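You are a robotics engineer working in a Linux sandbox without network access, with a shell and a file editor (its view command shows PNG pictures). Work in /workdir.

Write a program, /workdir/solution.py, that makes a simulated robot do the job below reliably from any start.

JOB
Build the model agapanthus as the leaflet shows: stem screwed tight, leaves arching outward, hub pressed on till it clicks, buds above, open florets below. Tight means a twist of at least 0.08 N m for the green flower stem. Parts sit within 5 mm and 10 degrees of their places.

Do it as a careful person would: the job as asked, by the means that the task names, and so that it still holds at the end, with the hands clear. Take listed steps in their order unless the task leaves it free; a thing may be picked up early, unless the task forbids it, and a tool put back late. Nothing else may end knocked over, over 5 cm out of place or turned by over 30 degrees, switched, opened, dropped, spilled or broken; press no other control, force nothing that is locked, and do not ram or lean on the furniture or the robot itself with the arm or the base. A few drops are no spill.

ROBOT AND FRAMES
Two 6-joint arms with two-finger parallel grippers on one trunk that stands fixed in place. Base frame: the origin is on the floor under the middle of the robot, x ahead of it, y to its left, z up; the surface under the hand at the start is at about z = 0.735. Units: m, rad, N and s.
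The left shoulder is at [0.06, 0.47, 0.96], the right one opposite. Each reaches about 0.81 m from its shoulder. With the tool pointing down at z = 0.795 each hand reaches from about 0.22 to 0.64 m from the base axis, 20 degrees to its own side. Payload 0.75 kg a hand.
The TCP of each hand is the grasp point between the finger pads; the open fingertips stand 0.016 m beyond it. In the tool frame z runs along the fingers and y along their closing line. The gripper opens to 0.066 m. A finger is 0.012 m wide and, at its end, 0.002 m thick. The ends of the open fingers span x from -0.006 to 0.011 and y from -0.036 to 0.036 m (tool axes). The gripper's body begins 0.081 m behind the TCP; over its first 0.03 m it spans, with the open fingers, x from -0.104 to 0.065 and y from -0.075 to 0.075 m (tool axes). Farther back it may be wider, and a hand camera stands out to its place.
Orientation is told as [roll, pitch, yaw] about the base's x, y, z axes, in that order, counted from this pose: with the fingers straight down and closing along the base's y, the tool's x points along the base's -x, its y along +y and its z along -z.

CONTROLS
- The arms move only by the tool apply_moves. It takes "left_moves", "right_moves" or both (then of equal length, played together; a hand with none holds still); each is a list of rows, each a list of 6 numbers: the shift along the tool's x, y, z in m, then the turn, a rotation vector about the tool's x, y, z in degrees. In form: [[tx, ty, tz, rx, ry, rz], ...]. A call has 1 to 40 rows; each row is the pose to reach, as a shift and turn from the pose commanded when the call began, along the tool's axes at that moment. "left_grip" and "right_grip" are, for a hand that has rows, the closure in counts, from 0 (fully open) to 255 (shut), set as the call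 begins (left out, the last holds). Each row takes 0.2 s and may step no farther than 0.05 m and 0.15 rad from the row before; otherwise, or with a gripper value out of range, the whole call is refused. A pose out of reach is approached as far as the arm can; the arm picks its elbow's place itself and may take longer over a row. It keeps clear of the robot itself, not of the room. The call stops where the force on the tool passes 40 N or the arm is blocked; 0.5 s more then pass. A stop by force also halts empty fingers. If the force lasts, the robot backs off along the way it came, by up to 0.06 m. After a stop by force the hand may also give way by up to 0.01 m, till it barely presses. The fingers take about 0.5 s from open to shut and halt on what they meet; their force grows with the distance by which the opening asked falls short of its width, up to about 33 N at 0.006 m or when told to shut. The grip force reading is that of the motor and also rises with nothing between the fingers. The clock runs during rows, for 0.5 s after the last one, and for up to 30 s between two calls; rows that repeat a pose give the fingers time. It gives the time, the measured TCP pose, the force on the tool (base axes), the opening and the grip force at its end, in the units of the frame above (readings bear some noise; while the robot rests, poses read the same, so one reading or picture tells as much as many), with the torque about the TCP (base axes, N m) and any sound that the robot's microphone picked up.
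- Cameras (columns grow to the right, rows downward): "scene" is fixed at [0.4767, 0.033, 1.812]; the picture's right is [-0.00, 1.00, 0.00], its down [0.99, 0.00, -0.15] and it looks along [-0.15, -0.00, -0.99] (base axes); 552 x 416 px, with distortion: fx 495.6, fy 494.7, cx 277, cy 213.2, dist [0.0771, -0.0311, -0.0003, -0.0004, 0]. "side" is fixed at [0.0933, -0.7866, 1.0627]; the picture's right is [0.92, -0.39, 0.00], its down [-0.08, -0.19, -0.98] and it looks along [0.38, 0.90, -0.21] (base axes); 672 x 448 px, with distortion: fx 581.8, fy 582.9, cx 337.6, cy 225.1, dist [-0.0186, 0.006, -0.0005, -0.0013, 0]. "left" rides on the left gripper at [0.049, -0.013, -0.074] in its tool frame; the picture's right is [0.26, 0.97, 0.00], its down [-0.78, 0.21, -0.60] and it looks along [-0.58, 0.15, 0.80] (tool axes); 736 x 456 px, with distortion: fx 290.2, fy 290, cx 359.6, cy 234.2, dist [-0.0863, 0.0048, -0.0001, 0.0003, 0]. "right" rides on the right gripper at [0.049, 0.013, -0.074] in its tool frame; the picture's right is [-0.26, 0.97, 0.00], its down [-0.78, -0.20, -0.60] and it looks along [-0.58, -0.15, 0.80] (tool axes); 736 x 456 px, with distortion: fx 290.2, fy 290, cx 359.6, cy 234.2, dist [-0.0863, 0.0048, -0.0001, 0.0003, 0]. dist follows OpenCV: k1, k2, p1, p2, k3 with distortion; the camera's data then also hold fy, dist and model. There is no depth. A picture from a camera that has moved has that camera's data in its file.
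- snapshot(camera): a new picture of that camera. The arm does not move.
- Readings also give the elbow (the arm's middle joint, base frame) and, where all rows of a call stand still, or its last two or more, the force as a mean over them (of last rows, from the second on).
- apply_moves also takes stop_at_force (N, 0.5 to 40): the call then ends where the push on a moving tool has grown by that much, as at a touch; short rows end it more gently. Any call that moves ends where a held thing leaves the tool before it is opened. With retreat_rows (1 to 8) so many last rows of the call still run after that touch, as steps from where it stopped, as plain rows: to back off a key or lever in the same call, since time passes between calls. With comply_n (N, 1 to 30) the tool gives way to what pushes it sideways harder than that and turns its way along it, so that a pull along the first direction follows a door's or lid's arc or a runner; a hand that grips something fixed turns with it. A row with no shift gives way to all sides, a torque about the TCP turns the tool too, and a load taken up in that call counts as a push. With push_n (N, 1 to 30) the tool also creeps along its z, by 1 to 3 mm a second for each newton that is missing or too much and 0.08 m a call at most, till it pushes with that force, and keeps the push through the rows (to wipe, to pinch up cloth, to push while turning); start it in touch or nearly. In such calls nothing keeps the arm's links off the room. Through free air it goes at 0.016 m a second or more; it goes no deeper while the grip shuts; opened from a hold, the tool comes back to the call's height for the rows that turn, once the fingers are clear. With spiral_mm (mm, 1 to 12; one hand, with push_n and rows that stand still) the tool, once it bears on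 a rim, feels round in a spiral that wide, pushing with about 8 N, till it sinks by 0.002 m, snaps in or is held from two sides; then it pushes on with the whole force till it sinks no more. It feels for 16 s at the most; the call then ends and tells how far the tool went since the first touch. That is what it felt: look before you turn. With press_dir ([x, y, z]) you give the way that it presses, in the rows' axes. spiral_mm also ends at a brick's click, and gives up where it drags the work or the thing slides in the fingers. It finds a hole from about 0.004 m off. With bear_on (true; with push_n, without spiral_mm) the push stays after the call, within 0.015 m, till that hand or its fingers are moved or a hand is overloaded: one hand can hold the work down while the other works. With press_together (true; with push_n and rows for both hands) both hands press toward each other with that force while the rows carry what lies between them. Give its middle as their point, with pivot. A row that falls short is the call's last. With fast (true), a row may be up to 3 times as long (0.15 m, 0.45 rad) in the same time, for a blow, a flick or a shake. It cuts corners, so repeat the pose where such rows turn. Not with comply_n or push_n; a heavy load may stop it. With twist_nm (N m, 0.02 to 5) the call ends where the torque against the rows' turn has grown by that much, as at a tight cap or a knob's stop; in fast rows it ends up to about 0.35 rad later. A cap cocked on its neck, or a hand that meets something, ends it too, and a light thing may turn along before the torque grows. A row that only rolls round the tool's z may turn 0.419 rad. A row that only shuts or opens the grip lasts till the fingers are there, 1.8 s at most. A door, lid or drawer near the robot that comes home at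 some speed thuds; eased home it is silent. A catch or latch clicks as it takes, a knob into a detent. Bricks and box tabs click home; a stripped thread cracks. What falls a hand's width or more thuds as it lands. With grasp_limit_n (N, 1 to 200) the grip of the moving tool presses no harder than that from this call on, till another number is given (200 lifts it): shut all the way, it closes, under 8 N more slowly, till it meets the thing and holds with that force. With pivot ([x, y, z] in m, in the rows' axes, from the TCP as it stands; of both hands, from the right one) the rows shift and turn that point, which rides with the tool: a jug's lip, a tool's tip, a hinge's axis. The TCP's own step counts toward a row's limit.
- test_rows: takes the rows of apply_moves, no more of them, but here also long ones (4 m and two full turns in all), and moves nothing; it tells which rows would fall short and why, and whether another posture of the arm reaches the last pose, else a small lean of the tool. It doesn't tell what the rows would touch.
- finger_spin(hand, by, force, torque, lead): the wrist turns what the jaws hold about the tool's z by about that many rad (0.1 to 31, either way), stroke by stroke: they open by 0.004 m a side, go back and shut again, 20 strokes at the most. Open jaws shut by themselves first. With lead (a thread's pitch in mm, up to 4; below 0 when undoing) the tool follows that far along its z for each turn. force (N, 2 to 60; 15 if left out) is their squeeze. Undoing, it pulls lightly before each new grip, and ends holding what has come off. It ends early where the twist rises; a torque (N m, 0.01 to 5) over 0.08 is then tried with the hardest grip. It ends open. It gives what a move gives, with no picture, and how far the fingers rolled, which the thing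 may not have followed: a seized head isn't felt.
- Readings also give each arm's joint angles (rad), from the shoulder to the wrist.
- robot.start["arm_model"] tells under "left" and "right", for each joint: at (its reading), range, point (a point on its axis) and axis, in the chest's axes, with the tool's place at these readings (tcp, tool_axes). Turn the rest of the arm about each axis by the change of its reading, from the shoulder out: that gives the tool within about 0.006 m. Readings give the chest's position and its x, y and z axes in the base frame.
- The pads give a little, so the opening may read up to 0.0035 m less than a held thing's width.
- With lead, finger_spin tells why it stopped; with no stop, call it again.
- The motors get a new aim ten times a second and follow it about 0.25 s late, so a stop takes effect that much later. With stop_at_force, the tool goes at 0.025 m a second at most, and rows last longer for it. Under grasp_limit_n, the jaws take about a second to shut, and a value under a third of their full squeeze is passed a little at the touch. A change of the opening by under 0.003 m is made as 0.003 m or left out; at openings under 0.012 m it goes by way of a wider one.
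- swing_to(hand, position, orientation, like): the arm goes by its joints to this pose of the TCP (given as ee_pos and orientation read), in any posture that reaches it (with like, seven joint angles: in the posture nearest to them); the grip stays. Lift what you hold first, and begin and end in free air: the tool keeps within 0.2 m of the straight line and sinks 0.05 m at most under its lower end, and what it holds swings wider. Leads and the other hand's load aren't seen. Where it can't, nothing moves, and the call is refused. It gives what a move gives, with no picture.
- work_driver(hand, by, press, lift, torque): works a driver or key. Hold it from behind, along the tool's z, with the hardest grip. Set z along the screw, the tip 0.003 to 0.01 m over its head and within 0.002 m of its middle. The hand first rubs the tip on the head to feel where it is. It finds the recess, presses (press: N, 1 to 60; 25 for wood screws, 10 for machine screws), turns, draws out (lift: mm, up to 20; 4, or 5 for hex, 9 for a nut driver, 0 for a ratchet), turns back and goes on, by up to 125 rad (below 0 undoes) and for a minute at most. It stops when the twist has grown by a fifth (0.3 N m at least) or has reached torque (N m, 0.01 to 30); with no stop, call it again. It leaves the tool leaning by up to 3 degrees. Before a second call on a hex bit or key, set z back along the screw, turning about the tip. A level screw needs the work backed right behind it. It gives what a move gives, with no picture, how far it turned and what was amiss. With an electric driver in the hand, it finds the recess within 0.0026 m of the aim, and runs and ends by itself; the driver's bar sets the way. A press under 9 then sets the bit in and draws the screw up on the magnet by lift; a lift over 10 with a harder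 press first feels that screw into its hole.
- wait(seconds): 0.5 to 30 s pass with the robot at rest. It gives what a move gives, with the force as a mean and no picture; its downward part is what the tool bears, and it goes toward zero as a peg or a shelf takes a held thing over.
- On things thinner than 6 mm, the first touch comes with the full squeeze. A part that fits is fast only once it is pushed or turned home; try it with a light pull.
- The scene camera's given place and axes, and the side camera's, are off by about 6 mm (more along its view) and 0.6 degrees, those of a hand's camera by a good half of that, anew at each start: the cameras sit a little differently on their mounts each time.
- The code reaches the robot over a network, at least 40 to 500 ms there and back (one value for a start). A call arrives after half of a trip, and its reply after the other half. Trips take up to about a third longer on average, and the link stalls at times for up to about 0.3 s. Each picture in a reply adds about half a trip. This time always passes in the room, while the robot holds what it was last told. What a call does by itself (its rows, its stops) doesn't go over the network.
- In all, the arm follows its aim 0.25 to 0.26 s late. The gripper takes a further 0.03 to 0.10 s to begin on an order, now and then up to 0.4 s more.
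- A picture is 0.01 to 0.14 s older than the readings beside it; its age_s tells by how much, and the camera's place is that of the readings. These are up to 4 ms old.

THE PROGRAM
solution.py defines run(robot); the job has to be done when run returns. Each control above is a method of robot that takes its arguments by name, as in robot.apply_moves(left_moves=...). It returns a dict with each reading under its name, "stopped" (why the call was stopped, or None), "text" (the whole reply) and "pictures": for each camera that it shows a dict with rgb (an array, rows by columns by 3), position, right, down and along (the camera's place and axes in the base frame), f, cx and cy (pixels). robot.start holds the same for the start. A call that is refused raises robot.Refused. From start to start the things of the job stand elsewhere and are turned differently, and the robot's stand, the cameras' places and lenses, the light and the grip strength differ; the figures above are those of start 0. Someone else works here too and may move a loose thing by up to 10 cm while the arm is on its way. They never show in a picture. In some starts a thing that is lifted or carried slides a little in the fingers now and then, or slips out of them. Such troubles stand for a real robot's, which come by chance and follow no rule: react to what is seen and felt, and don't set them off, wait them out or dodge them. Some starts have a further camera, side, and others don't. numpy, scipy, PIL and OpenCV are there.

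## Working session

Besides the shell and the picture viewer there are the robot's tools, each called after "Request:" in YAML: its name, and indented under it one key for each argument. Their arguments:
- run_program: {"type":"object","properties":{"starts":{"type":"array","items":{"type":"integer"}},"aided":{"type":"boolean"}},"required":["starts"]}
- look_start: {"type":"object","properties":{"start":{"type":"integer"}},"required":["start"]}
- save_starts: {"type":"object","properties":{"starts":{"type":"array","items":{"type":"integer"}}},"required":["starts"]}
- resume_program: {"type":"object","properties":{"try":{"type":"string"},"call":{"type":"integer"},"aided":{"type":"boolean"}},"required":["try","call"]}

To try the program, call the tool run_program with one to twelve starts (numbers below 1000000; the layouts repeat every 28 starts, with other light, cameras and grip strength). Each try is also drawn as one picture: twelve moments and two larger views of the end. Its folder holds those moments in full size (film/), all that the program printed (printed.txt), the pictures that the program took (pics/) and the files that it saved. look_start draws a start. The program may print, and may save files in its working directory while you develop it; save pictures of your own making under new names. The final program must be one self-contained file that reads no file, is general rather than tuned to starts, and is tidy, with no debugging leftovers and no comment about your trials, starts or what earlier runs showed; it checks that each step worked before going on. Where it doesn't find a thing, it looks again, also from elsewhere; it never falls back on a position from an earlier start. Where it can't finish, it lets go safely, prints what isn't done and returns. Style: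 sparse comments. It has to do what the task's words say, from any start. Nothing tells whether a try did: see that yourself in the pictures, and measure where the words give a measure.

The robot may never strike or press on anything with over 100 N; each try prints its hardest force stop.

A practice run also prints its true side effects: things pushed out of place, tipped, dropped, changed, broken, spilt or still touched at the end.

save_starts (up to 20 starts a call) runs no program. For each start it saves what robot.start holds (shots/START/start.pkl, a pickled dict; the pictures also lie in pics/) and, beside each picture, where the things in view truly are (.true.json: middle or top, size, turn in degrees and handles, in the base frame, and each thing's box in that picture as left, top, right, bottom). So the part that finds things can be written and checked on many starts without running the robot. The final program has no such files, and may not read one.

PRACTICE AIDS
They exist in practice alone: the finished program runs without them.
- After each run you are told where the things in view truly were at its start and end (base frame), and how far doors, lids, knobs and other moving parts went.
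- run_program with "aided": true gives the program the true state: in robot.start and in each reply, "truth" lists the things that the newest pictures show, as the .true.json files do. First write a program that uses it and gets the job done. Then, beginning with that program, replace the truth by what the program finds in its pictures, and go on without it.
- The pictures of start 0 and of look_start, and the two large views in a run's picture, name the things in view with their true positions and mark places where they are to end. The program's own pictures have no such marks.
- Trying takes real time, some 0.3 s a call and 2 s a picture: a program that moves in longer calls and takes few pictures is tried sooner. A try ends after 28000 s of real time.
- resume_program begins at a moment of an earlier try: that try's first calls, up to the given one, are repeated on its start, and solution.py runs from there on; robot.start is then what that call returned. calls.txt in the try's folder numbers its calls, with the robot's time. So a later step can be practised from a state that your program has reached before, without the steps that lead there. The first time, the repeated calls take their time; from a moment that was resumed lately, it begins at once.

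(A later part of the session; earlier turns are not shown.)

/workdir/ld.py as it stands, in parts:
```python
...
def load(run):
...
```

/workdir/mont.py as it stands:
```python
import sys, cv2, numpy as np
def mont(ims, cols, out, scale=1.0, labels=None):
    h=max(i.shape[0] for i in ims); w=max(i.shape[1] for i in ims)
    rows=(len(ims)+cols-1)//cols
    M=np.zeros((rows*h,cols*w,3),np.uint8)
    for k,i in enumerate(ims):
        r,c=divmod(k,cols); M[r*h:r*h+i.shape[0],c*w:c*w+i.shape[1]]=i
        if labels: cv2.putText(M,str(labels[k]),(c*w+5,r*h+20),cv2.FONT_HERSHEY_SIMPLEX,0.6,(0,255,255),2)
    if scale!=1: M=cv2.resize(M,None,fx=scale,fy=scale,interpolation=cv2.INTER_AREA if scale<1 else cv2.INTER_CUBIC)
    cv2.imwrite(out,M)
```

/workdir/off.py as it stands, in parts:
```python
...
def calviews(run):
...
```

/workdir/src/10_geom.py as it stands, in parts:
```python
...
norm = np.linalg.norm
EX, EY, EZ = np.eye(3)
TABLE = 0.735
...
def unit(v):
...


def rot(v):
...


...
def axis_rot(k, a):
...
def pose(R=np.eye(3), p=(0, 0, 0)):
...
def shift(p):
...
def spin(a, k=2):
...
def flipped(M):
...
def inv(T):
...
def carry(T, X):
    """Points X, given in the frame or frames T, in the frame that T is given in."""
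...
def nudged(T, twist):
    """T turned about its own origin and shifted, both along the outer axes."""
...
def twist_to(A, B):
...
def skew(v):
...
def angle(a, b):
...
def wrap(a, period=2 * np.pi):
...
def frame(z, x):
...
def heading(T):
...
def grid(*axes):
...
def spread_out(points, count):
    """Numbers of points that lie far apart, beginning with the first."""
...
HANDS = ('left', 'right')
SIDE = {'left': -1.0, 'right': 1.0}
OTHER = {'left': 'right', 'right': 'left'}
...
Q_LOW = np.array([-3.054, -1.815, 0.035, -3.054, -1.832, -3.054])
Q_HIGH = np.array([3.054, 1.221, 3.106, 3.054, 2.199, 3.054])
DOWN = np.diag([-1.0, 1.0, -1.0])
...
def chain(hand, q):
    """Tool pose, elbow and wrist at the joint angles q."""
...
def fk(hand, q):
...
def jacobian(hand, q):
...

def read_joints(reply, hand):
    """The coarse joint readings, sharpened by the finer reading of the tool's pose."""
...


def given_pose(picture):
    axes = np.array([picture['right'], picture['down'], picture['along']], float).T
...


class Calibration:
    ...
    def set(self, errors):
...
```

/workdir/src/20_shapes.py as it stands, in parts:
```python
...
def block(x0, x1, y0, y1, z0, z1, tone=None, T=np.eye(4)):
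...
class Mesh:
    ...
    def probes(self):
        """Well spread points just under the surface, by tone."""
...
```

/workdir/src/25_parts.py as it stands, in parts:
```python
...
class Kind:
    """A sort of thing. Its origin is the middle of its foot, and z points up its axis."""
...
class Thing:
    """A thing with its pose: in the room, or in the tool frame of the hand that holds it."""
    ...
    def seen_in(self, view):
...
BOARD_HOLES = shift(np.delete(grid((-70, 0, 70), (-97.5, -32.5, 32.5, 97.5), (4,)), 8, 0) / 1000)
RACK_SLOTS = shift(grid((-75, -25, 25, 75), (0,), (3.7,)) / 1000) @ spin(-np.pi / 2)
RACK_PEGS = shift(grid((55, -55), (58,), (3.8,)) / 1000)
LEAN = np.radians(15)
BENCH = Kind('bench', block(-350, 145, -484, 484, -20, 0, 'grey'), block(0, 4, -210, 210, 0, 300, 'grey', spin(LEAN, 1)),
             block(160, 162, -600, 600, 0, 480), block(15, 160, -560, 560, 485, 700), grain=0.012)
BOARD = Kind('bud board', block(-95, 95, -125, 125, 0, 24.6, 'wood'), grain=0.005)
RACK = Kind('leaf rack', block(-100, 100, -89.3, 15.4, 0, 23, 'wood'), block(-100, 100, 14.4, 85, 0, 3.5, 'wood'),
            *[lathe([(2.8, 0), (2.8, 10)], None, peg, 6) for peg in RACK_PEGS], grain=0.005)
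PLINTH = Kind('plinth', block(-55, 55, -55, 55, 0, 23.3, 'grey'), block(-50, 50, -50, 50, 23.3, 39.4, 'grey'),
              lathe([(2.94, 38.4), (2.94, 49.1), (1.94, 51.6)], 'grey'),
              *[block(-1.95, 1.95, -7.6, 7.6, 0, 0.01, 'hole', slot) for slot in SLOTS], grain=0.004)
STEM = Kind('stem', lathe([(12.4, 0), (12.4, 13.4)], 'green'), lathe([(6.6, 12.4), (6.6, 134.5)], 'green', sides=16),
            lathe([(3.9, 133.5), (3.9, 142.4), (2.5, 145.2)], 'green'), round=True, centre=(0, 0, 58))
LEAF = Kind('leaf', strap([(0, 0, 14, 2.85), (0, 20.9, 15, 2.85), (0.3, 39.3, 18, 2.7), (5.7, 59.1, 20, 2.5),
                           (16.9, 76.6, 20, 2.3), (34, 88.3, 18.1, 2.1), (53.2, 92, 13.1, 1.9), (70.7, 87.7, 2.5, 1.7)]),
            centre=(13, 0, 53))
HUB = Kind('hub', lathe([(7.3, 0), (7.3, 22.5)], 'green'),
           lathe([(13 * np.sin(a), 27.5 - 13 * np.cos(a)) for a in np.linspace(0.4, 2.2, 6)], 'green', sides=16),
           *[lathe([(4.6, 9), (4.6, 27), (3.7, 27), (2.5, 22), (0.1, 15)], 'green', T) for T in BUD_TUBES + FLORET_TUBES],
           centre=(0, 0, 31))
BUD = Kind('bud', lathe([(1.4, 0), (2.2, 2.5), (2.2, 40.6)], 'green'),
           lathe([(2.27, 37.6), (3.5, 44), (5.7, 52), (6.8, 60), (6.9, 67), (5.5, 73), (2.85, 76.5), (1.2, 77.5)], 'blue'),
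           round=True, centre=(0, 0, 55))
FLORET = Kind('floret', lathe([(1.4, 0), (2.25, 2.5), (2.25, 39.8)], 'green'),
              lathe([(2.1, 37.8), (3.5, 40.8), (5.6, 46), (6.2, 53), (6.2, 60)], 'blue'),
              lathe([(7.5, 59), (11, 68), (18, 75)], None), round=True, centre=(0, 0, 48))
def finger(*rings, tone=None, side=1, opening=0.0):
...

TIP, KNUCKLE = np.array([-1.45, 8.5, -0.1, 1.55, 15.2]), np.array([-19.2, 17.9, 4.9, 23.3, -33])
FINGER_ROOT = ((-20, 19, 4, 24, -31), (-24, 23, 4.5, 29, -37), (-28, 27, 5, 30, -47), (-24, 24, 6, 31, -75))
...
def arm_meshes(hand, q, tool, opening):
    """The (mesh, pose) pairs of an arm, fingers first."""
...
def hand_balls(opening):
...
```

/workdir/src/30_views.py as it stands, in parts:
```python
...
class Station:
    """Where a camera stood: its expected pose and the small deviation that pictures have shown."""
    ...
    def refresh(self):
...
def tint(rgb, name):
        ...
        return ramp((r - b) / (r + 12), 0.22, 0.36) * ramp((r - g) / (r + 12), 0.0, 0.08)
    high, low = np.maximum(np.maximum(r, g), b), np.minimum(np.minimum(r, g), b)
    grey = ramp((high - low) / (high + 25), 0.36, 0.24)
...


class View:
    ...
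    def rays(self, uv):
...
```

View /workdir/v/a.png

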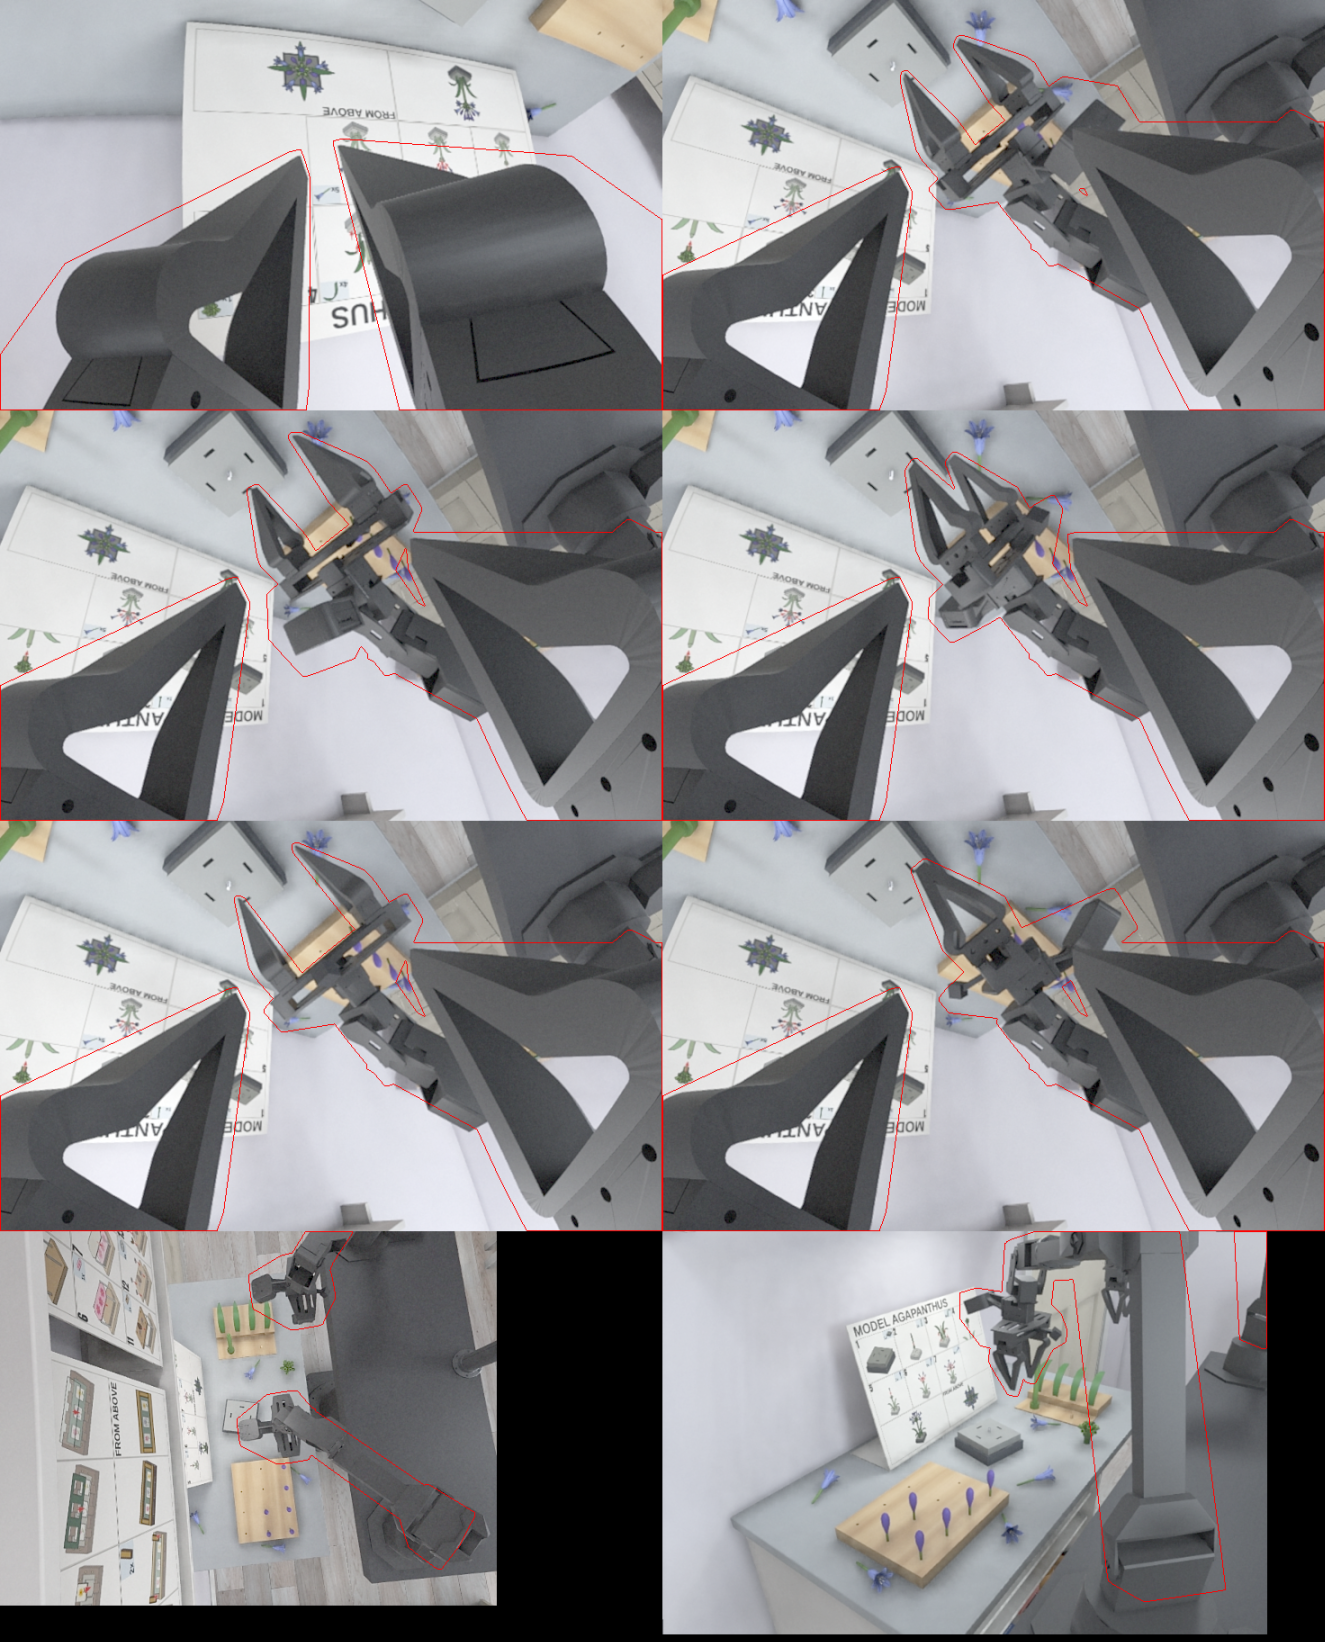

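```bash
cd /workdir; python - <<'E'
s=open('src/10_geom.py').read()
a=s.index("def read_joints"); b=s.index("def given_pose")
s=s[:a]+'''def sharpened(hand, q, T):
    """The coarse joint readings q, improved by the finer reading T of the tool's pose."""
    w = np.repeat([0.7, 5.0], 3)
    J = jacobian(hand, q) * w[:, None]
    return q + np.linalg.solve(J.T @ J + np.eye(6), J.T @ (w * twist_to(fk(hand, q), T)))


def read_pose(reply, hand):
    return pose(Rotation.from_euler('xyz', reply[hand + '_orientation']).as_matrix() @ DOWN, reply[hand + '_ee_pos'])


def read_joints(reply, hand):
    return sharpened(hand, np.delete(reply[hand + '_joint angles'], 2), read_pose(reply, hand))


'''+s[b:]
open('src/10_geom.py','w').write(s)
s=open('src/30_views.py').read()
s=s.replace('''    high, low = np.maximum''','''    if name == 'edge':
        return np.tanh(8 * np.hypot(*np.gradient(np.log(r + g + b + 30))))
    high, low = np.maximum''')
open('src/30_views.py','w').write(s)
E
cat > src/37_find.py <<'E'


# ----------------------------------------------------------- finding things

STANDING = np.array([2e-4, 2e-4, 0.2, 0.01, 0.01, 1e-4])
LOOSE = np.array([0.2, 0.2, 0.2, 0.01, 0.01, 0.005])
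CELL = 0.0025
FIELD = np.arange(0.14, 0.86, CELL), np.arange(-0.62, 0.72, CELL)


def fit_mount(rig, view):
    """Ties a hand's camera to the fingertips that it sees."""
    arm, opening = rig.arms[view.name], view.openings[view.name]
    bodies = [finger(*rings, tone=tone, side=side, opening=opening)
              for side in (1, -1) for rings, tone in (((TIP, KNUCKLE), 'black'), (FINGER_ROOT, None))]
    fingers = Thing(Kind('fingers', *bodies), np.eye(4), view.name)
    view.robot = []
    lines = fit(rig, {fingers: np.repeat([0.005, 0.004], 3)}, [view], [], (36, 20, 10, 5, 4, 4))
    if agreement(lines[fingers]) < 0.7:
        return False
    arm.given_mount = inv(fingers.T) @ arm.mount
    arm.set(np.zeros(18))
    at = 18 * HANDS.index(view.name) + np.arange(12, 18)
    at_tips = np.c_[skew(arm.mount[:3, 3]), np.eye(3)] / 0.0004
    rig.certainty[np.ix_(at, at)] += at_tips.T @ at_tips
    return True


def best_views(views, X, count, blockers=()):
    """The views that show the points X best, from different sides."""
    def worth(view):
        seen = view.at(view.free, view.project(X)) * ~hidden(view.T[:3, 3], X, blockers)
        return seen.mean() ** 2 * view.focal[0] / norm(view.T[:3, 3] - X.mean(0))

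    worths, chosen = np.array([worth(view) for view in views]), []
    sides = np.array([view.T[:3, 3] for view in views]) - X.mean(0)
    while len(chosen) < count and worths.max() > 15:
        chosen.append(worths.argmax())
        worths *= np.minimum(angle(sides, sides[chosen[-1]]) / 0.4, 1) ** 0.5
    return [views[k] for k in chosen]


def outposts(thing):
    skin = thing.mesh.skin
    return carry(thing.T, skin[::len(skin) // 40])


def settle(rig, thing, views, known, spread=LOOSE, reaches=(6, 3, 2)):
    """Fits a thing to its best views; returns how well it agrees with them."""
    views = best_views(views, outposts(thing), 4, [(t.mesh, t.T) for t in known if t is not thing and not t.holder])
    return agreement(fit(rig, {thing: spread}, views, known, reaches)[thing]) if views else 0.0


def find_bench(points):
    """The pose of the table with its leaflet, from the landmarks on the leaflet."""
    x, y, z = points[(points[:, 2] > TABLE + 0.03) & (points[:, 2] < TABLE + 0.3) & (np.abs(points[:, 0] - 0.65) < 0.25)].T
    if len(x) < 30:
        return None
    foot = x - (z - TABLE) * np.tan(LEAN)
    slants = foot - np.linspace(-0.3, 0.3, 31)[:, None] * y
    on = np.abs(slants - np.median(slants, 1, keepdims=True)) < 0.005
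    on = on[on.sum(1).argmax()]
    line, middle = np.polyfit(y[on], foot[on], 1), np.percentile(y[on], [1, 99]).mean()
    return Thing(BENCH, pose(axis_rot(2, -np.arctan(line[0])), [np.polyval(line, middle), middle, TABLE]))


def overhead(views, tone, height):
    """The mean of the views' maps of a tone, laid on a level plane."""
    X = grid(*FIELD, (height,)).astype(np.float32)
    total, count = 0, 0.3
    for view in views:
        uv = view.project(X).astype(np.float32).reshape(len(FIELD[0]), -1, 2)
        seen = cv2.remap(view.free, uv, None, cv2.INTER_NEAREST)
        total, count = total + seen * (cv2.remap(view.map(tone), uv, None, cv2.INTER_LINEAR) / 255), count + seen
    return (total / count).astype(np.float32)


def footprint(kind):
    """What the plinth's edges, or a board's wood, look like from above."""
    span = np.arange(-1, 1.001, 1 / np.ceil((kind.mesh.radius + 0.02) / CELL))
    cells = grid(span, span) * (len(span) - 1) / 2 * CELL
    if kind is PLINTH:
        near, far = np.sort(np.abs(cells), 1).T
        lines = 3.0 * ((np.abs(far - 0.032) < CELL) & (near < 0.009)) + (np.abs(far - 0.05) < CELL / 2)
        blank = (lines == 0) & (far < 0.047) & (far > 0.014)
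        pattern = lines / lines.sum() - blank / blank.sum()
    else:
        off = cKDTree(kind.mesh.skin[:, :2]).query(cells)[0]
        pattern = 2.5 * (off < 0.004) - 1.5 * (off < 0.02)
    return pattern.reshape(len(span), -1).astype(np.float32)


def find_stand(rig, kind, views, known):
    """Looks for the plinth, the rack or the board."""
    plan = overhead(views, *(('edge', TABLE + 0.0394) if kind is PLINTH else ('wood', TABLE + 0.018)))
    pattern, guesses = footprint(kind), []
    for degrees in range(0, 90 if kind is PLINTH else 180, 4):
        match = cv2.filter2D(plan, -1, ndimage.rotate(pattern, degrees, reshape=False, order=1), borderType=cv2.BORDER_CONSTANT)
        i, j = np.unravel_index(match.argmax(), match.shape)
        guesses.append((match[i, j], pose(axis_rot(2, np.radians(degrees)), [FIELD[0][i], FIELD[1][j], TABLE])))
    T = max(guesses, key=lambda guess: guess[0])[1]
    things = [Thing(kind, T @ spin(k * np.pi / 2)) for k in range(4 if kind is RACK else 1)]
    scores = [settle(rig, thing, views, known, STANDING, (12, 6, 3)) for thing in things]
    return things[np.argmax(scores)] if max(scores) > 0.5 else None


class Colours:
    """What the views show of green and blue, apart from the things that are known."""

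    def __init__(self, views, known):
        self.views, self.known, self.open = views, known, {}
        for view, tone in itertools.product(views, ('green', 'blue')):
            clouds = [carry(thing.seen_in(view), skin) for thing in known
                      for k, (skin, body) in enumerate(zip(thing.mesh.skins, thing.mesh.bodies))
                      if (k > 0 if thing.kind is BENCH else tone in thing.mesh.probes and (body[2] or 'blue') == tone)]
            self.open[view, tone] = view.free & (1 - view.shade(clouds, 1))

    def share(self, tone, X, views, blur=0):
        """For each point, how much of the tone the views show there."""
        total, count = 0, 0.6
        for view in views:
            uv = view.project(X)
            seen = view.at(self.open[view, tone], uv)
            image = cv2.dilate(view.map(tone), np.ones((2 * blur + 1,) * 2))
            total, count = total + seen * (view.at(image, uv) / 255), count + seen
        return total / count

    def likeness(self, kind, T, views, blur=0):
        shares = [self.share(tone, carry(T, probes), views, blur) for tone, probes in kind.mesh.probes.items()]
        return np.mean([(share ** 2).mean(-1) for share in shares], 0) ** 0.5

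    def seeds(self, tone):
        """Points in the room where unexplained patches of a tone meet."""
        points = [np.zeros((0, 3))]
        for view in self.views:
            _, _, stats, centres = cv2.connectedComponentsWithStats((view.map(tone) > 128) & self.open[view, tone])
            large = [k for k in 1 + np.argsort(-stats[1:, 4])[:12] if stats[k, 4] > 12]
            for ray in view.rays(centres[large]) if large else ():
                lengths = (TABLE + np.arange(0.004, 0.3, 0.004) - view.T[2, 3]) / ray[2]
                points.append(view.T[:3, 3] + lengths[lengths > 0.05, None] * ray)
        points = np.concatenate(points)
        points = points[np.all([(points[:, k] > FIELD[k][0]) & (points[:, k] < FIELD[k][-1]) for k in (0, 1)], 0)]
        share = self.share(tone, points, self.views, 2) - 0.5 * (points[:, 2] - TABLE)
        while len(points) and share.max() > 0.35:
            seed = points[share.argmax()]
            yield seed
            share[norm(points - seed, axis=1) < 0.022] = 0

    def pose_at(self, kind, seed, tone, rng):
        """The pose around a seed in which a part covers most of its colours."""
        around = seed + grid(*[(-0.015, 0, 0.015)] * 2, (0.003,))
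        views = best_views(self.views, around, 5, [(t.mesh, t.T) for t in self.known if not t.holder])
        R = np.r_[Rotation.random(700, rng).as_matrix(), rng.choice(kind.rests, 500)[:, :3, :3], np.tile(np.eye(3), (200, 1, 1))]
        R = axis_rot(2, rng.uniform(0, 2 * np.pi, len(R))) @ R
        anchors = rng.choice(kind.mesh.probes[tone], (2, len(R))).mean(0)
        T = pose(R, seed - (R @ anchors[..., None])[..., 0])
        for size, keep in ((1, 60), (0.8, 30), (0.6, 20), (0.4, 10), (0.25, 6), (0.15, 4), (0, 1)) if views else ():
            T = T[np.argsort(-self.likeness(kind, T, views, int(size > 0.7)))[:keep]]
            change = size * rng.normal(size=(480 // keep, keep, 6)) * np.repeat([0.25, 0.004], 3)
            change[0] = 0
            T = (T @ pose(rot(change[..., :3].reshape(-1, 3)).reshape(-1, keep, 3, 3), change[..., 3:] + kind.centre)
                 @ shift(-kind.centre)).reshape(-1, 4, 4)
        return T[0]


def find_part(rig, kind, views, known, rng):
    """Looks for a part that is not among the known things, wherever and however it lies."""
    colours, tone = Colours(views, known), list(kind.mesh.probes)[-1]
    for seed in itertools.islice(colours.seeds(tone), 5):
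        T = colours.pose_at(kind, seed, tone, rng)
        things = [Thing(kind, T)]
        if kind is HUB:
            foot = carry(T, kind.centre) - kind.centre
            things += [Thing(kind, shift(foot) @ spin(np.radians(turn))) for turn in (0, 18, 36, 54)]
        scores = []
        for thing in things:
            scores.append(settle(rig, thing, views, known))
            if scores[-1] > 0.8:
                break
        if max(scores) > 0.6:
            return things[np.argmax(scores)]
    return None


def find_at(rig, kind, places, views, known):
    """The parts that stand at some of the given places."""
    colours, found = Colours(views, known), []
    for T in places[colours.likeness(kind, places, views, 1) > 0.5]:
        thing = Thing(kind, T)
        if settle(rig, thing, views, known, [0.05, 0.05, 0.05, 0.002, 0.002, 0.001], (4, 2)) > 0.6:
            found.append(thing)
    return found
E
cat > src/40_plan.py <<'E'


# ---------------------------------------------------- clearance and routes

STAND = Mesh(block(-100, 195, -620, 620, 760, 840), *[block(-40, 150, y - 85, y + 85, 840, 985) for y in (-470, 470)], grain=0.015)
LEVERS = np.array([0.6, 0.6, 0.45, 0.2, 0.22, 0.12])
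HORIZON = 0.03


class Failure(Exception):
    """A step didn't work out."""


def comfort(q, stretch):
    """How far postures are from the arm's limits: positive if usable, 1 if well inside."""
    limits = np.minimum(q - Q_LOW, Q_HIGH - q).min(-1)
    return np.min([(limits - 0.1) / 0.25, (0.595 - stretch) / 0.03, (stretch - 0.22) / 0.05,
                   (q[..., 4] - 0.25) / 0.3, (1.85 - q[..., 4]) / 0.1, np.ones_like(stretch)], 0)


def distance(a, b):
    return norm((a - b) * LEVERS, axis=-1)


class Room:
    """Clouds of points that an arm has to keep clear of."""

    def __init__(self, clouds, floor=TABLE):
        self.tree = cKDTree(np.concatenate([STAND.skin, *clouds]), 32, balanced_tree=False)
        self.floor = floor

    def gaps(self, centres, radii):
        gaps = np.minimum(centres[..., 2] - self.floor - radii, HORIZON)
        for group in (radii <= 0.016, radii > 0.016):
            if group.any():
                near = self.tree.query(centres[..., group, :], distance_upper_bound=HORIZON + radii[group].max())[0]
                gaps[..., group] = np.minimum(gaps[..., group], near - radii[group])
        return gaps

    def clearance(self, T, balls):
        return self.gaps(carry(T, balls[:, :3]), balls[:, 3]).min(-1)

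    def arm_clearance(self, calibration, q, balls):
        tool, elbow, wrist = chain(calibration.hand, q + calibration.zeros)
        forearm = wrist[..., None, :] + np.linspace(0, 0.8, 6)[:, None] * (elbow - wrist)[..., None, :]
        return np.minimum(self.clearance(calibration.base @ tool, balls), self.gaps(forearm, np.full(6, 0.042)).min(-1))

    def route(self, calibration, start, goal, balls, rng):
        """Joint angles, closely spaced, along a free way from start to goal, and the clearance at each."""
        ends = np.array([start, goal])
        at_ends = self.arm_clearance(calibration, ends, balls)
        tools = calibration.tool(ends)

        def spare(q):
            gaps = self.arm_clearance(calibration, q, balls)
            away = norm(calibration.tool(q)[:, None, :3, 3] - tools[:, :3, 3], axis=2)
            return gaps, gaps - np.minimum((at_ends - 0.003 + 0.15 * away).min(1), 0.018)

        def leg(a, b):
            return np.linspace(a, b, 2 + int(np.abs((b - a) * LEVERS).sum() / 0.012))[1:]

        nodes, checked = ends, {}
        for count in (0, 60, 200, 400):
            share = rng.choice([0, 0, 1, 1, 0.25, 0.5, 0.5, 0.75], (count, 1))
            near = start + share * (goal - start) + rng.normal(size=(count, 6)) * count * 2e-4 / LEVERS * rng.random((count, 1))
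            T = calibration.tool(near) @ shift(-0.12 * rng.random((count, 1)) * EZ)
            q, stretch = calibration.joints(shift(rng.random((count, 3)) * [-0.08, 0, 0.25]) @ T)
            q = np.r_[q[stretch < 0.6], near - rng.random((count, 1)) * [0, 0.6, 0, 0, 0, 0]]
            q = q[((q > Q_LOW + 0.05) & (q < Q_HIGH - 0.05)).all(1) & (q[:, 4] > 0.2) & (q[:, 4] < 1.85) & (q[:, 2] > 0.5)]
            nodes = np.r_[nodes, q[spare(q)[1] > 0]]
            costs = distance(nodes[:, None], nodes) + 0.05
            for _ in range(1 + count // 2):
                for (a, b), gaps in checked.items():
                    if gaps is None:
                        costs[a, b] = costs[b, a] = 0
                before = dijkstra(costs, indices=1, return_predecessors=True)[1]
                if before[0] < 0:
                    break
                way = [0]
                while way[-1] != 1:
                    way.append(before[way[-1]])
                legs = list(itertools.pairwise(way))
                for a, b in legs:
                    if (a, b) not in checked:
                        gaps, margin = spare(leg(nodes[a], nodes[b]))
                        checked[a, b] = gaps if margin.min() >= 0 else None
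                if all(checked[pair] is not None for pair in legs):
                    return (np.concatenate([leg(nodes[a], nodes[b]) for a, b in legs]),
                            np.concatenate([checked[pair] for pair in legs]))
        raise Failure('no free way for the %s arm' % calibration.hand)


def viewpoints(calibration, targets, distances, rng, count=1500, lowest=0.15):
    """Postures that show one of the targets in the free part of the hand's picture, and their cameras' poses."""
    height, turn = rng.uniform(lowest, 1, count), rng.uniform(0, 2 * np.pi, count)
    back = np.c_[np.sqrt(1 - height[:, None] ** 2) * np.c_[np.cos(turn), np.sin(turn)], height]
    eye = rng.choice(np.atleast_2d(targets), count) + rng.uniform(*distances, (count, 1)) * back
    sight = np.c_[rng.uniform(-0.3, 0.3, count), rng.uniform(-0.45, -0.25, count), np.ones(count)]
    camera = pose(frame(-back, rng.normal(size=(count, 3))) @ flipped(frame(sight, EX)), eye)
    q, stretch = calibration.joints(camera @ inv(calibration.mount))
    usable = comfort(q, stretch) > 0
    return q[usable], camera[usable]
E
cat > src/50_motion.py <<'E'


# ------------------------------------------------------------------ motion

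OPEN = 0.0659
STIFFNESS = np.array([45.0, 40, 100, 78, 37, 10])


class Arm:
    """One arm. Its joints sag and stick, so what it is told (its aim) is kept apart from where it is (q)."""
    SAG = np.array([0, 0.044, 0.028, 0.09, 0.065, 0])

    def __init__(self, body, hand):
        self.body, self.hand, self.calibration = body, hand, body.rig.arms[hand]
        self.q = self.aim = self.opening = self.force = self.load = None
        self.aim_known = False
        self.bias, self.stickiness = np.zeros(6), np.array([1.7, 18, 2.5, 2, 2, 3]) / 1000
        self.correction = np.eye(4)

    @property
    def tool(self):
        return self.correction @ self.calibration.tool(self.q)

    def joints(self, T):
        return self.calibration.joints(inv(self.correction) @ T)

    def balls(self, opening=None):
        balls = hand_balls(self.opening if opening is None else opening)
        return balls if self.load is None else np.r_[balls, load_balls(self.load.kind, self.load.T)]

    def lag(self, q, way):
        """How far beyond their aim the joints come to rest after turning in the directions `way`."""
        tool, elbow, wrist = chain(self.hand, q[..., None, :] + 1e-5 * np.eye(7, 6))
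        height = 0.35 * elbow[..., 2] + 0.55 * wrist[..., 2] + 0.45 * tool[..., 2, 3]
        return self.bias + self.SAG * (height[..., 6:] - height[..., :6]) / 1e-5 - self.stickiness * way

    def lose_aim(self, way=0):
        self.aim, self.aim_known = self.q - self.lag(self.q, way), False

    def send(self, aims, **options):
        """Runs through joint aims, with further rows where they lie too far apart."""
        aims = np.r_[[self.aim], aims]
        while True:
            poses = fk(self.hand, aims)
            steps = twist_to(poses[:-1], poses[1:])
            long = np.nonzero((norm(steps[:, :3], axis=1) > 0.148) | (norm(steps[:, 3:], axis=1) > 0.049))[0]
            if not len(long):
                break
            aims = np.insert(aims, long + 1, (aims[long] + aims[long + 1]) / 2, 0)
        for first in range(1, len(aims), 40):
            rows = twist_to(np.eye(4), inv(poses[first - 1]) @ poses[first:first + 40])
            options[self.hand + '_moves'] = np.c_[rows[:, 3:], np.degrees(rows[:, :3])].tolist()
            reply = self.body.call('apply_moves', **options)
            self.aim = aims[first:first + 40][-1]
            trouble = reply['stopped'] or next((reply[key] for key in reply if 'out of reach' in key), None)
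            if trouble:
                self.lose_aim()
                raise Failure('the %s arm stopped: %s' % (self.hand, trouble))

    def regain_aim(self):
        T = fk(self.hand, self.aim)
        self.body.call('swing_to', hand=self.hand, position=T[:3, 3].tolist(), like=np.insert(self.aim, 2, 0).tolist(),
                       orientation=Rotation.from_matrix(T[:3, :3] @ DOWN).as_euler('xyz').tolist())
        self.aim_known = True

    def travel(self, goal, room):
        """Goes to the joint angles `goal` by a free way, the more slowly the closer things are."""
        path, gaps = room.route(self.calibration, self.q, goal, self.balls(), self.body.rng)
        poses = fk(self.hand, np.r_[[self.q], path])
        steps = twist_to(poses[:-1], poses[1:])
        pace = np.clip(gaps / HORIZON, 0.25, 1) ** 1.3
        rows = np.r_[0, np.cumsum(np.maximum(norm(steps[:, :3], axis=1) / 0.13, norm(steps[:, 3:], axis=1) / 0.04) / pace)]
        marks = np.linspace(0, rows[-1], 2 + int(rows[-1]))
        marks = np.r_[marks[:-1], marks[-1] - marks[1] * np.array([0.4, 0.1, 0])]
        path = np.stack([np.interp(marks, rows, joint) for joint in np.r_[[self.q], path].T], 1)
        aims = path[1:] - self.lag(path[1:], np.tanh(np.diff(path, axis=0) / np.diff(marks)[:, None].clip(1e-6) / 0.002))
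        if not self.aim_known:
            freest = np.interp(marks[1:], rows[1:], gaps).argmax()
            self.send(aims[:freest + 1])
            self.regain_aim()
            aims = aims[freest:]
        self.send(np.r_[aims, aims[-1:], [goal - self.lag(goal, 0)]])
        self.correction = np.eye(4)

    def step(self, goal, stride=0.006, learn=True):
        """Moves the tool straight to a pose nearby, and learns from where it gets."""
        twist = twist_to(self.tool, goal)
        count = 1 + int(max(norm(twist[3:]), 0.12 * norm(twist[:3])) / stride)
        path = self.q + wrap(self.joints(nudged(self.tool, np.linspace(0, 1, count + 1)[:, None] * twist))[0] - self.q)
        way = np.clip(np.diff(path, axis=0) * count / 0.001, -1, 1)
        self.send(path[1:] - self.lag(path[1:], way))
        if learn:
            miss = np.clip(self.q - path[-1], -0.008, 0.008)
            self.bias = np.clip(self.bias + 0.5 * miss, -0.02, 0.02)
            self.stickiness[1] = np.clip(self.stickiness[1] - 0.3 * miss[1] * way[-1, 1], 0.008, 0.03)

    def reach(self, goal, tolerance=0.001, point=PAD, tries=8):
        """Steps till a point of the tool is where the pose `goal` puts it; returns how far off it stays."""
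        for _ in range(tries):
            turned = norm(twist_to(self.tool, goal)[:3]) < 0.02
            miss = carry(goal, point) - carry(self.tool, point)
            if turned and norm(miss) < tolerance:
                break
            self.step(shift(miss) @ self.tool if turned else goal)
        return norm(carry(goal, point) - carry(self.tool, point))

    def grip(self, opening, **options):
        counts = int(np.clip(round(255 * (1 - opening / OPEN)), 0, 255))
        self.send([self.aim], **{self.hand + '_grip': counts}, **options)


class Body:
    """The robot: its arms, its cameras and its microphone."""

    def __init__(self, robot):
        self.robot, self.rng = robot, np.random.default_rng(0)
        pictures = robot.start['pictures']
        self.mounts = {hand: inv(read_pose(robot.start, hand)) @ given_pose(pictures[hand]) for hand in HANDS}
        self.rig = Rig(self.mounts)
        self.arms = {hand: Arm(self, hand) for hand in HANDS}
        self.fixed = {name: Station((0.012, 0.008), given_pose(pictures[name])) for name in pictures if name not in HANDS}
        self.sounds = []
        self.read(robot.start)
        for arm in self.arms.values():
            arm.lose_aim()

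    def read(self, reply):
        for hand, arm in self.arms.items():
            arm.q, arm.opening = read_joints(reply, hand), reply[hand + '_opening']
            arm.force = np.array(reply[hand + '_force'])
        self.sounds += [str(value) for key, value in reply.items() if 'sound' in key or 'hear' in key]

    def call(self, control, **arguments):
        try:
            reply = getattr(self.robot, control)(**arguments)
        except self.robot.Refused as refusal:
            raise Failure('%s was refused: %s' % (control, refusal)) from None
        if 'left_ee_pos' in reply:
            self.read(reply)
        return reply

    def look(self, *cameras):
        pictures = {name: self.call('snapshot', camera=name)['pictures'][name] for name in cameras}
        stations = dict(self.fixed)
        for hand, arm in self.arms.items():
            if hand in pictures:
                arm.q = sharpened(hand, arm.q, given_pose(pictures[hand]) @ inv(self.mounts[hand]))
            stations[hand] = Station((0.0015, 0.0005), calibration=arm.calibration, q=arm.q)
        openings = {hand: arm.opening for hand, arm in self.arms.items()}
        return [View(picture, name, stations, openings) for name, picture in pictures.items()]
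E
cat >> src/25_parts.py <<'E'


def load_balls(kind, T):
    points = kind.mesh.skin[np.unique(np.rint(kind.mesh.skin / 0.008), axis=0, return_index=True)[1]]
    return np.c_[carry(T, points), np.full(len(points), 0.002)]
E
sed -i 's/^TIP, KNUCKLE = /PAD = np.array([0.003, 0, 0.01])\nTIP, KNUCKLE = /' src/25_parts.py
cat > src/55_survey.py <<'E'


# ------------------------------------------------------------------ survey

KIT = {BOARD: 1, RACK: 1, PLINTH: 1, STEM: 1, LEAF: 4, BUD: 6, HUB: 1, FLORET: 5}
HOMES = {STEM: (RACK, RACK_PEGS), LEAF: (RACK, RACK_SLOTS), BUD: (BOARD, BOARD_HOLES)}
PARKED = np.array([-0.15, -0.35, 1.75, 0, 1.35, 0])


class Workplace:
    """What is known about the things on the table, and the looking that keeps it up to date."""

    def __init__(self, body):
        self.body, self.rig, self.arms, self.rng = body, body.rig, body.arms, body.rng
        self.things = []

    def all(self, kind):
        return [thing for thing in self.things if thing.kind is kind]

    def one(self, kind):
        if not self.all(kind):
            raise Failure('the %s was not found' % kind.name)
        return self.all(kind)[0]

    def missing(self):
        return [kind for kind, count in KIT.items() if len(self.all(kind)) < count]

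    def room(self, arm=None, without=(), more=()):
        """The obstacles; for an arm, with the other arm among them. What is still unknown is given a wide berth."""
        clouds = [carry(thing.T, thing.mesh.skin) for thing in self.things if not thing.holder and thing not in without]
        if arm is not None:
            other = self.arms[OTHER[arm.hand]]
            meshes = arm_meshes(other.hand, other.q + other.calibration.zeros, other.tool, other.opening)
            meshes += [(other.load.mesh, other.tool @ other.load.T)] if other.load else []
            clouds += [carry(T, mesh.skin) for mesh, T in meshes]
        if not self.all(BENCH):
            clouds.append(grid((0.58,), np.arange(-0.7, 0.7, 0.015), np.arange(TABLE, 1.6, 0.015)))
        return Room(clouds + list(more), TABLE if self.all(PLINTH) and self.all(RACK) else TABLE + 0.17)

    def park(self, arm):
        if distance(arm.q, PARKED) > 0.03:
            arm.travel(PARKED, self.room(arm))

    def tour(self, arm, targets, distances, count, lowest):
        """Pictures of the targets from postures that differ widely."""
        room = self.room(arm)
        q, _ = viewpoints(arm.calibration, targets, distances, self.rng, 4000, lowest)
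        q = q[(np.abs(q[:, 3]) < 1.7) & (np.abs(q[:, 5]) < 2.3)][:300]
        q = q[room.arm_clearance(arm.calibration, q, arm.balls()) >= HORIZON - 1e-3]
        stops, views = list(q[spread_out(q * [3, 3, 3, 1, 2, 0.7], count)]) if len(q) else [], []
        while stops:
            try:
                arm.travel(stops.pop(np.argmin(distance(np.array(stops), arm.q))), room)
            except Failure:
                continue
            views += self.body.look(arm.hand)
        return views

    def calibrate(self):
        """Learns the arms' errors from pictures of the leaflet and the table; returns those pictures."""
        views, untied = [], set(HANDS)
        for arm in self.arms.values():
            self.park(arm)
        for _ in range(3):
            for hand, arm in self.arms.items():
                views += self.tour(arm, [0.62, 0.05, TABLE + 0.1], (0.24, 0.45), 8, 0.3)
                if hand in untied and fit_mount(self.rig, self.body.look(hand)[0]):
                    untied.remove(hand)
                for x, y in ((0.45, 0.08), (0.6, 0.38), (0.33, 0.33)):
                    views += self.peek(arm, [x, 0.07 - SIDE[hand] * y, TABLE], (0.28, 0.36), 0.8)
                self.park(arm)
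            for view in views:
                vars(view).pop('free', None)
                for station in view.stations.values():
                    station.refresh()
            landmarks = Landmarks(views)
            fitting = landmarks.adjust(self.rig)
            if all(sum(n >= 25 for n, view in zip(fitting, views) if view.name == hand) >= 6 for hand in HANDS):
                bench = find_bench(landmarks.points)
                if bench and not untied:
                    self.rig.keep()
                    self.things.append(bench)
                    return views
        raise Failure('the arms could not be calibrated')

    def peek(self, arm, target, distances, lowest):
        """A picture of the target from a posture near the present one; none if it can't be had."""
        room = self.room(arm)
        q, _ = viewpoints(arm.calibration, target, distances, self.rng, 400, lowest)
        q = q[np.argsort(distance(q, arm.q))[:60]]
        for goal in q[room.arm_clearance(arm.calibration, q, arm.balls()) > 0.025][:2]:
            try:
                arm.travel(goal, room)
                return self.body.look(arm.hand)
            except Failure:
                continue
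        return []

    def search(self, views):
        """Adds whatever is missing and shows in the views."""
        for kind in self.missing():
            if kind in (BOARD, RACK, PLINTH):
                self.things += filter(None, [find_stand(self.rig, kind, views, self.things)])
            elif kind in HOMES:
                for stand in self.all(HOMES[kind][0]):
                    found = find_at(self.rig, kind, stand.T @ HOMES[kind][1], views, self.things)
                    self.things += found[:KIT[kind] - len(self.all(kind))]
        for kind in (FLORET, BUD, STEM, LEAF, HUB):
            while kind in self.missing() and (part := find_part(self.rig, kind, views, self.things, self.rng)):
                self.things.append(part)

    def survey(self):
        views = self.calibrate() + self.body.look(*self.body.fixed)
        bench = self.one(BENCH)
        fit(self.rig, {bench: STANDING * [1, 1, 0.05, 0.3, 3, 1]}, views[::-2], [], (24, 12, 6, 4))
        self.search(views)
        stands = [bench] + self.all(BOARD) + self.all(RACK) + self.all(PLINTH)
        fit(self.rig, dict.fromkeys(stands, STANDING), views, self.things, (4, 2), learn=True)
        self.rig.keep()
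        for thing in self.things:
            if thing not in stands:
                settle(self.rig, thing, views, self.things, reaches=(4, 2))
E
cat > build.py <<'E'
import sys, glob
files = sorted(glob.glob('/workdir/src/*.py')) + ['/workdir/dev/%s.py' % n for n in sys.argv[1:]]
open('/workdir/solution.py', 'w').write(''.join(open(f).read() for f in files))
compile(open('/workdir/solution.py').read(), 'solution.py', 'exec')
E
mkdir -p dev; cat > dev/log.py <<'E'


# ---- development only
import pickle, time, io, os, sys, traceback, zlib
np.set_printoptions(precision=4, suppress=True, linewidth=200)
DEV = dict(calls=0, t=0.0, t0=time.time(), pics={}, log=None, dumps=0, run=os.getcwd(), truth=None)
SHARED = {k: v for k, v in list(globals().items()) if isinstance(v, Kind)}
SHARED.update({k + '.mesh': v.mesh for k, v in list(SHARED.items())})
SHARED.update({k: v for k, v in list(globals().items()) if isinstance(v, type) and v.__module__ == Kind.__module__})
IDS = {id(v): k for k, v in SHARED.items()}
class Pk(pickle.Pickler):
    def persistent_id(s, o): return 'robot' if o is DEV.get('robot', s) else IDS.get(id(o))
class Un(pickle.Unpickler):
    def persistent_load(s, k): return DEV.get('robot') if k == 'robot' else SHARED[k]
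def say(*a):
    with open(DEV['run'] + '/trace.txt', 'a') as f: print('[%d t%.0f w%.0f c%.0f]' % (DEV['calls'], DEV['t'], time.time() - DEV['t0'], time.process_time()), *a, file=f)
def dump(name, obj):
    os.makedirs(DEV['run'] + '/d', exist_ok=True); b = io.BytesIO(); Pk(b).dump(obj)
    open(DEV['run'] + '/d/%s.pkl' % name, 'wb').write(b.getvalue())
def undump(path): return Un(open(path, 'rb')).load()
def _vget(s): return {k: v for k, v in vars(s).items() if k not in ('rgb', 'maps', 'free', 'robot', 'image')}
def _vset(s, d):
    import glob
    vars(s).update(d); s.maps = {}
    s.file = sorted(glob.glob('%s/pics/*_%s.png' % (s.run, s.name)), key=lambda f: int(f.split('/')[-1].split('_')[0]))[s.number]
    s.rgb = cv2.imread(s.file)[..., ::-1].copy()
View.__getstate__, View.__setstate__ = _vget, _vset
_vinit = View.__init__
def _vi(s, picture, name, *a): _vinit(s, picture, name, *a); s.number, s.run = picture.get('number', 0), DEV['run']
View.__init__ = _vi
class Spy:
    def __init__(s, robot):
        s.r, s.start, s.Refused = robot, robot.start, robot.Refused
        DEV['log'] = open('log.pkl', 'wb'); DEV['robot'] = s
        import glob
        for f in glob.glob('pics/*.png'): c = f.split('_')[-1][:-4]; DEV['pics'][c] = DEV['pics'].get(c, 0) + 1
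    def __getattr__(s, name):
        def f(**a):
            try: r = getattr(s.r, name)(**a)
            except s.Refused as e: say('REFUSED', name, e); raise
            DEV['calls'] += 1; DEV['t'] = r.get('t', DEV['t'])
            for c, p in (r.get('pictures') or {}).items(): p['number'] = DEV['pics'].get(c, 0); DEV['pics'][c] = p['number'] + 1
            if r.get('truth'): DEV['truth'] = r['truth']
            extra = {k: v for k, v in r.items() if v and k not in ('t', 'text', 'pictures', 'truth') and not k.startswith(('left_', 'right_', 'chest', 'left joints', 'right joints'))}
            if extra: say(name, extra)
            d = {k: v for k, v in r.items() if k != 'pictures'}; d.update(call=name, args=a, n=DEV['calls']); pickle.dump(d, DEV['log']); DEV['log'].flush()
            return r
        return f
def hook(owner, name, after=None, before=None):
    get, put = (owner.__getitem__, owner.__setitem__) if isinstance(owner, dict) else (lambda n: getattr(owner, n), lambda n, v: setattr(owner, n, v))
    old = get(name)
    def f(*a, **k):
        if before: before(*a, **k)
        r = old(*a, **k)
        if after: after(r, *a, **k)
        return r
    put(name, f)
def show(t): return '%s %s z%s yaw %.0f%s' % (t.kind.name, (t.T[:3, 3] * 1e3).round(1), t.T[:3, 2].round(2), np.degrees(heading(t.T)), ' in ' + t.holder if t.holder else '')
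E
cat > dev/p2.py <<'E'
def run(robot):
    body = Body(Spy(robot)); w = Workplace(body)
    hook(Workplace, 'search', before=lambda s, v: (say('search'), dump('search', (s, v))), after=lambda *a: say('searched'))
    hook(Landmarks, 'adjust', after=lambda r, *a: say('landmarks', r))
    hook(Arm, 'travel', after=lambda r, s, g, room: say('travel', s.hand, ((s.q - g) * 1e3).round(0)))
    hook(globals(), 'settle', after=lambda r, rig, t, *a, **k: say('settle', show(t), round(r, 2)))
    w.survey()
    dump('survey', w); print('calls', DEV['calls'], 'missing', [k.name for k in w.missing()], time.time() - DEV['t0'], time.process_time())
    for h in HANDS: say(h, (body.rig.arms[h].errors * 1e3).round(1))
    rng = np.random.default_rng(1); N = []
    for hand, arm in body.arms.items():
        for k in range(3):
            q, _ = viewpoints(arm.calibration, [0.42, -SIDE[hand] * 0.05, 0.96], (0.09, 0.1), rng)
            room = w.room(arm); q = q[room.arm_clearance(arm.calibration, q, arm.balls() + [0, 0, 0, .02]) > 0.029]
            arm.travel(q[0], room); T = arm.calibration.tool(q[0])
            for j in range(5):
                T = shift(unit(rng.normal(size=3)) * 0.008) @ T; E = []
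                for i in range(6):
                    arm.reach(T, 1e-5, tries=1); E.append((carry(arm.tool, PAD) - carry(T, PAD)) * 1e3)
                say('fine', hand, norm(E, axis=1).round(1), np.array(E)[:, 2].round(1), (arm.bias * 1e3).round(0), round(arm.stickiness[1] * 1e3)); N.append(E)
        w.park(arm)
    print(np.sqrt(np.mean(np.square(N), 0)).round(2).T)
E
python build.py log p2; cat > t14.py <<'E'
from off import *
L,rig,V,pts=calviews('004_start0')
for v in V: vars(v).pop('free',None)
V=[v for v in V if v.name in HANDS][2::2]+[v for v in V if v.name not in HANDS][:2]
class B: pass
b=B(); b.rig=rig; b.arms={}; b.rng=np.random.default_rng(0)
w=Workplace(b); t=time.time()
bench=find_bench(pts); print(bench.T[:3,3],heading(bench.T)); w.things.append(bench)
r=fit(rig, {bench: STANDING * [1, 1, 0.05, 0.3, 3, 1]}, V[::-2], [], (24, 12, 6, 4)); print(bench.T[:3,3],heading(bench.T),agreement(r[bench]),time.time()-t)
import off
old=off.settle
def st(rig,th,*a,**k):
    r=old(rig,th,*a,**k); print(th.kind.name,th.centre,th.T[:3,2].round(2),round(np.degrees(heading(th.T))),round(r,2),round(time.time()-t,1)); return r
off.settle=st
w.search(V); print(w.missing())
E
python t14.py
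```

```text
[0.6046 0.0194 0.735 ] -0.0013220866834168172
[0.612  0.0125 0.7346] -0.0017282611802143853 0.7876106194690266 0.3349623680114746
bud board [0.462  0.302  0.7474] [ 0. -0.  1.] 2 0.93 1.1
leaf rack [0.4651 0.2604 0.7465] [0. 0. 1.] 4 0.0 1.7
leaf rack [0.4671 0.2626 0.7465] [0. 0. 1.] 94 0.0 1.7
leaf rack [0.4649 0.2646 0.7465] [0. 0. 1.] -176 0.0 1.7
leaf rack [0.4629 0.2624 0.7465] [0. 0. 1.] -86 0.0 1.7
plinth [0.5017 0.0408 0.7608] [-0.  0.  1.] 67 0.92 2.4
bud [0.395  0.2026 0.7942] [-0.01  0.    1.  ] 2 0.73 2.6
bud [0.3931 0.2678 0.7942] [-0.01  0.    1.  ] 2 0.84 2.7
bud [0.3913 0.3326 0.7943] [-0.  0.  1.] 2 0.88 2.7
bud [0.3895 0.398  0.7943] [ 0. -0.  1.] 2 0.81 2.8
bud [0.4613 0.3345 0.794 ] [-0.01 -0.    1.  ] 2 0.73 2.8
bud [0.4595 0.3996 0.7941] [-0.   -0.01  1.  ] 2 0.82 2.8
floret [0.5614 0.1723 0.7469] [-0.86 -0.45  0.23] 142 0.72 3.2
floret [0.5798 0.2584 0.7503] [0.38 0.91 0.17] -51 0.44 3.5
floret [0.5796 0.2588 0.7511] [0.43 0.9  0.07] 158 0.46 3.6
floret [0.3322 0.098  0.7477] [ 0.79 -0.57  0.23] -115 0.78 3.7
floret [0.5799 0.2604 0.7521] [ 0.5   0.86 -0.08] 146 0.4 4.0
floret [0.5793 0.2542 0.7472] [0.35 0.91 0.23] 174 0.55 4.2
floret [0.4433 0.4482 0.755 ] [ 0.17  0.62 -0.77] -85 0.0 4.4
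floret [0.2751 0.1646 0.7434] [0.89 0.31 0.34] 52 0.85 4.5
floret [0.5806 0.2616 0.7521] [ 0.53  0.83 -0.18] -25 0.35 4.8
floret [0.5803 0.259  0.7501] [0.41 0.9  0.12] 164 0.48 5.0
floret [0.5832 0.2676 0.7558] [-0.86  0.18  0.47] 165 0.15 5.1
floret [0.4302 0.4427 0.752 ] [0.98 0.12 0.17] -82 0.53 5.3
floret [0.4466 0.4378 0.7596] [ 0.1   0.68 -0.72] -85 0.14 5.4
stem [ 0.4562 -0.1051  0.7235] [ 0.18  0.16 -0.97] 147 0.58 5.8
stem [ 0.451  -0.113   0.7283] [ 0.13 -0.05 -0.99] -71 0.56 6.0
stem [ 0.5068 -0.2093  0.7937] [-0.03  0.01  1.  ] 99 0.79 6.2
leaf [ 0.4489 -0.1097  0.7649] [-0.03  0.35  0.94] -109 0.32 6.6
leaf [ 0.4567 -0.1088  0.7522] [-0.09  0.23  0.97] -116 0.35 6.8
leaf [ 0.4481 -0.112   0.7613] [-0.13  0.33 -0.93] -31 0.43 7.0
leaf [ 0.4499 -0.1111  0.7596] [-0.21 -0.03 -0.98] 2 0.47 7.2
leaf [ 0.4273 -0.2808  0.7924] [-0.  0.  1.] -90 0.83 7.4
leaf [ 0.4487 -0.1121  0.766 ] [-0.14  0.25  0.96] -96 0.32 7.8
leaf [ 0.4564 -0.1093  0.7531] [-0.13  0.24  0.96] -114 0.36 8.0
leaf [ 0.4491 -0.1104  0.757 ] [-0.45  0.03  0.89] -30 0.32 8.2
leaf [ 0.4496 -0.1102  0.7606] [-0.05 -0.37 -0.93] 64 0.44 8.4
leaf [ 0.3737 -0.2784  0.8109] [0.21 0.07 0.98] -146 0.37 8.6
hub [ 0.449  -0.1121  0.7648] [ 0.02 -0.02  1.  ] 87 0.91 9.1
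[<off.Kind object at 0x7fd4522e4e10>, <off.Kind object at 0x7fd45308ec30>, <off.Kind object at 0x7fd4522a5f50>]
```

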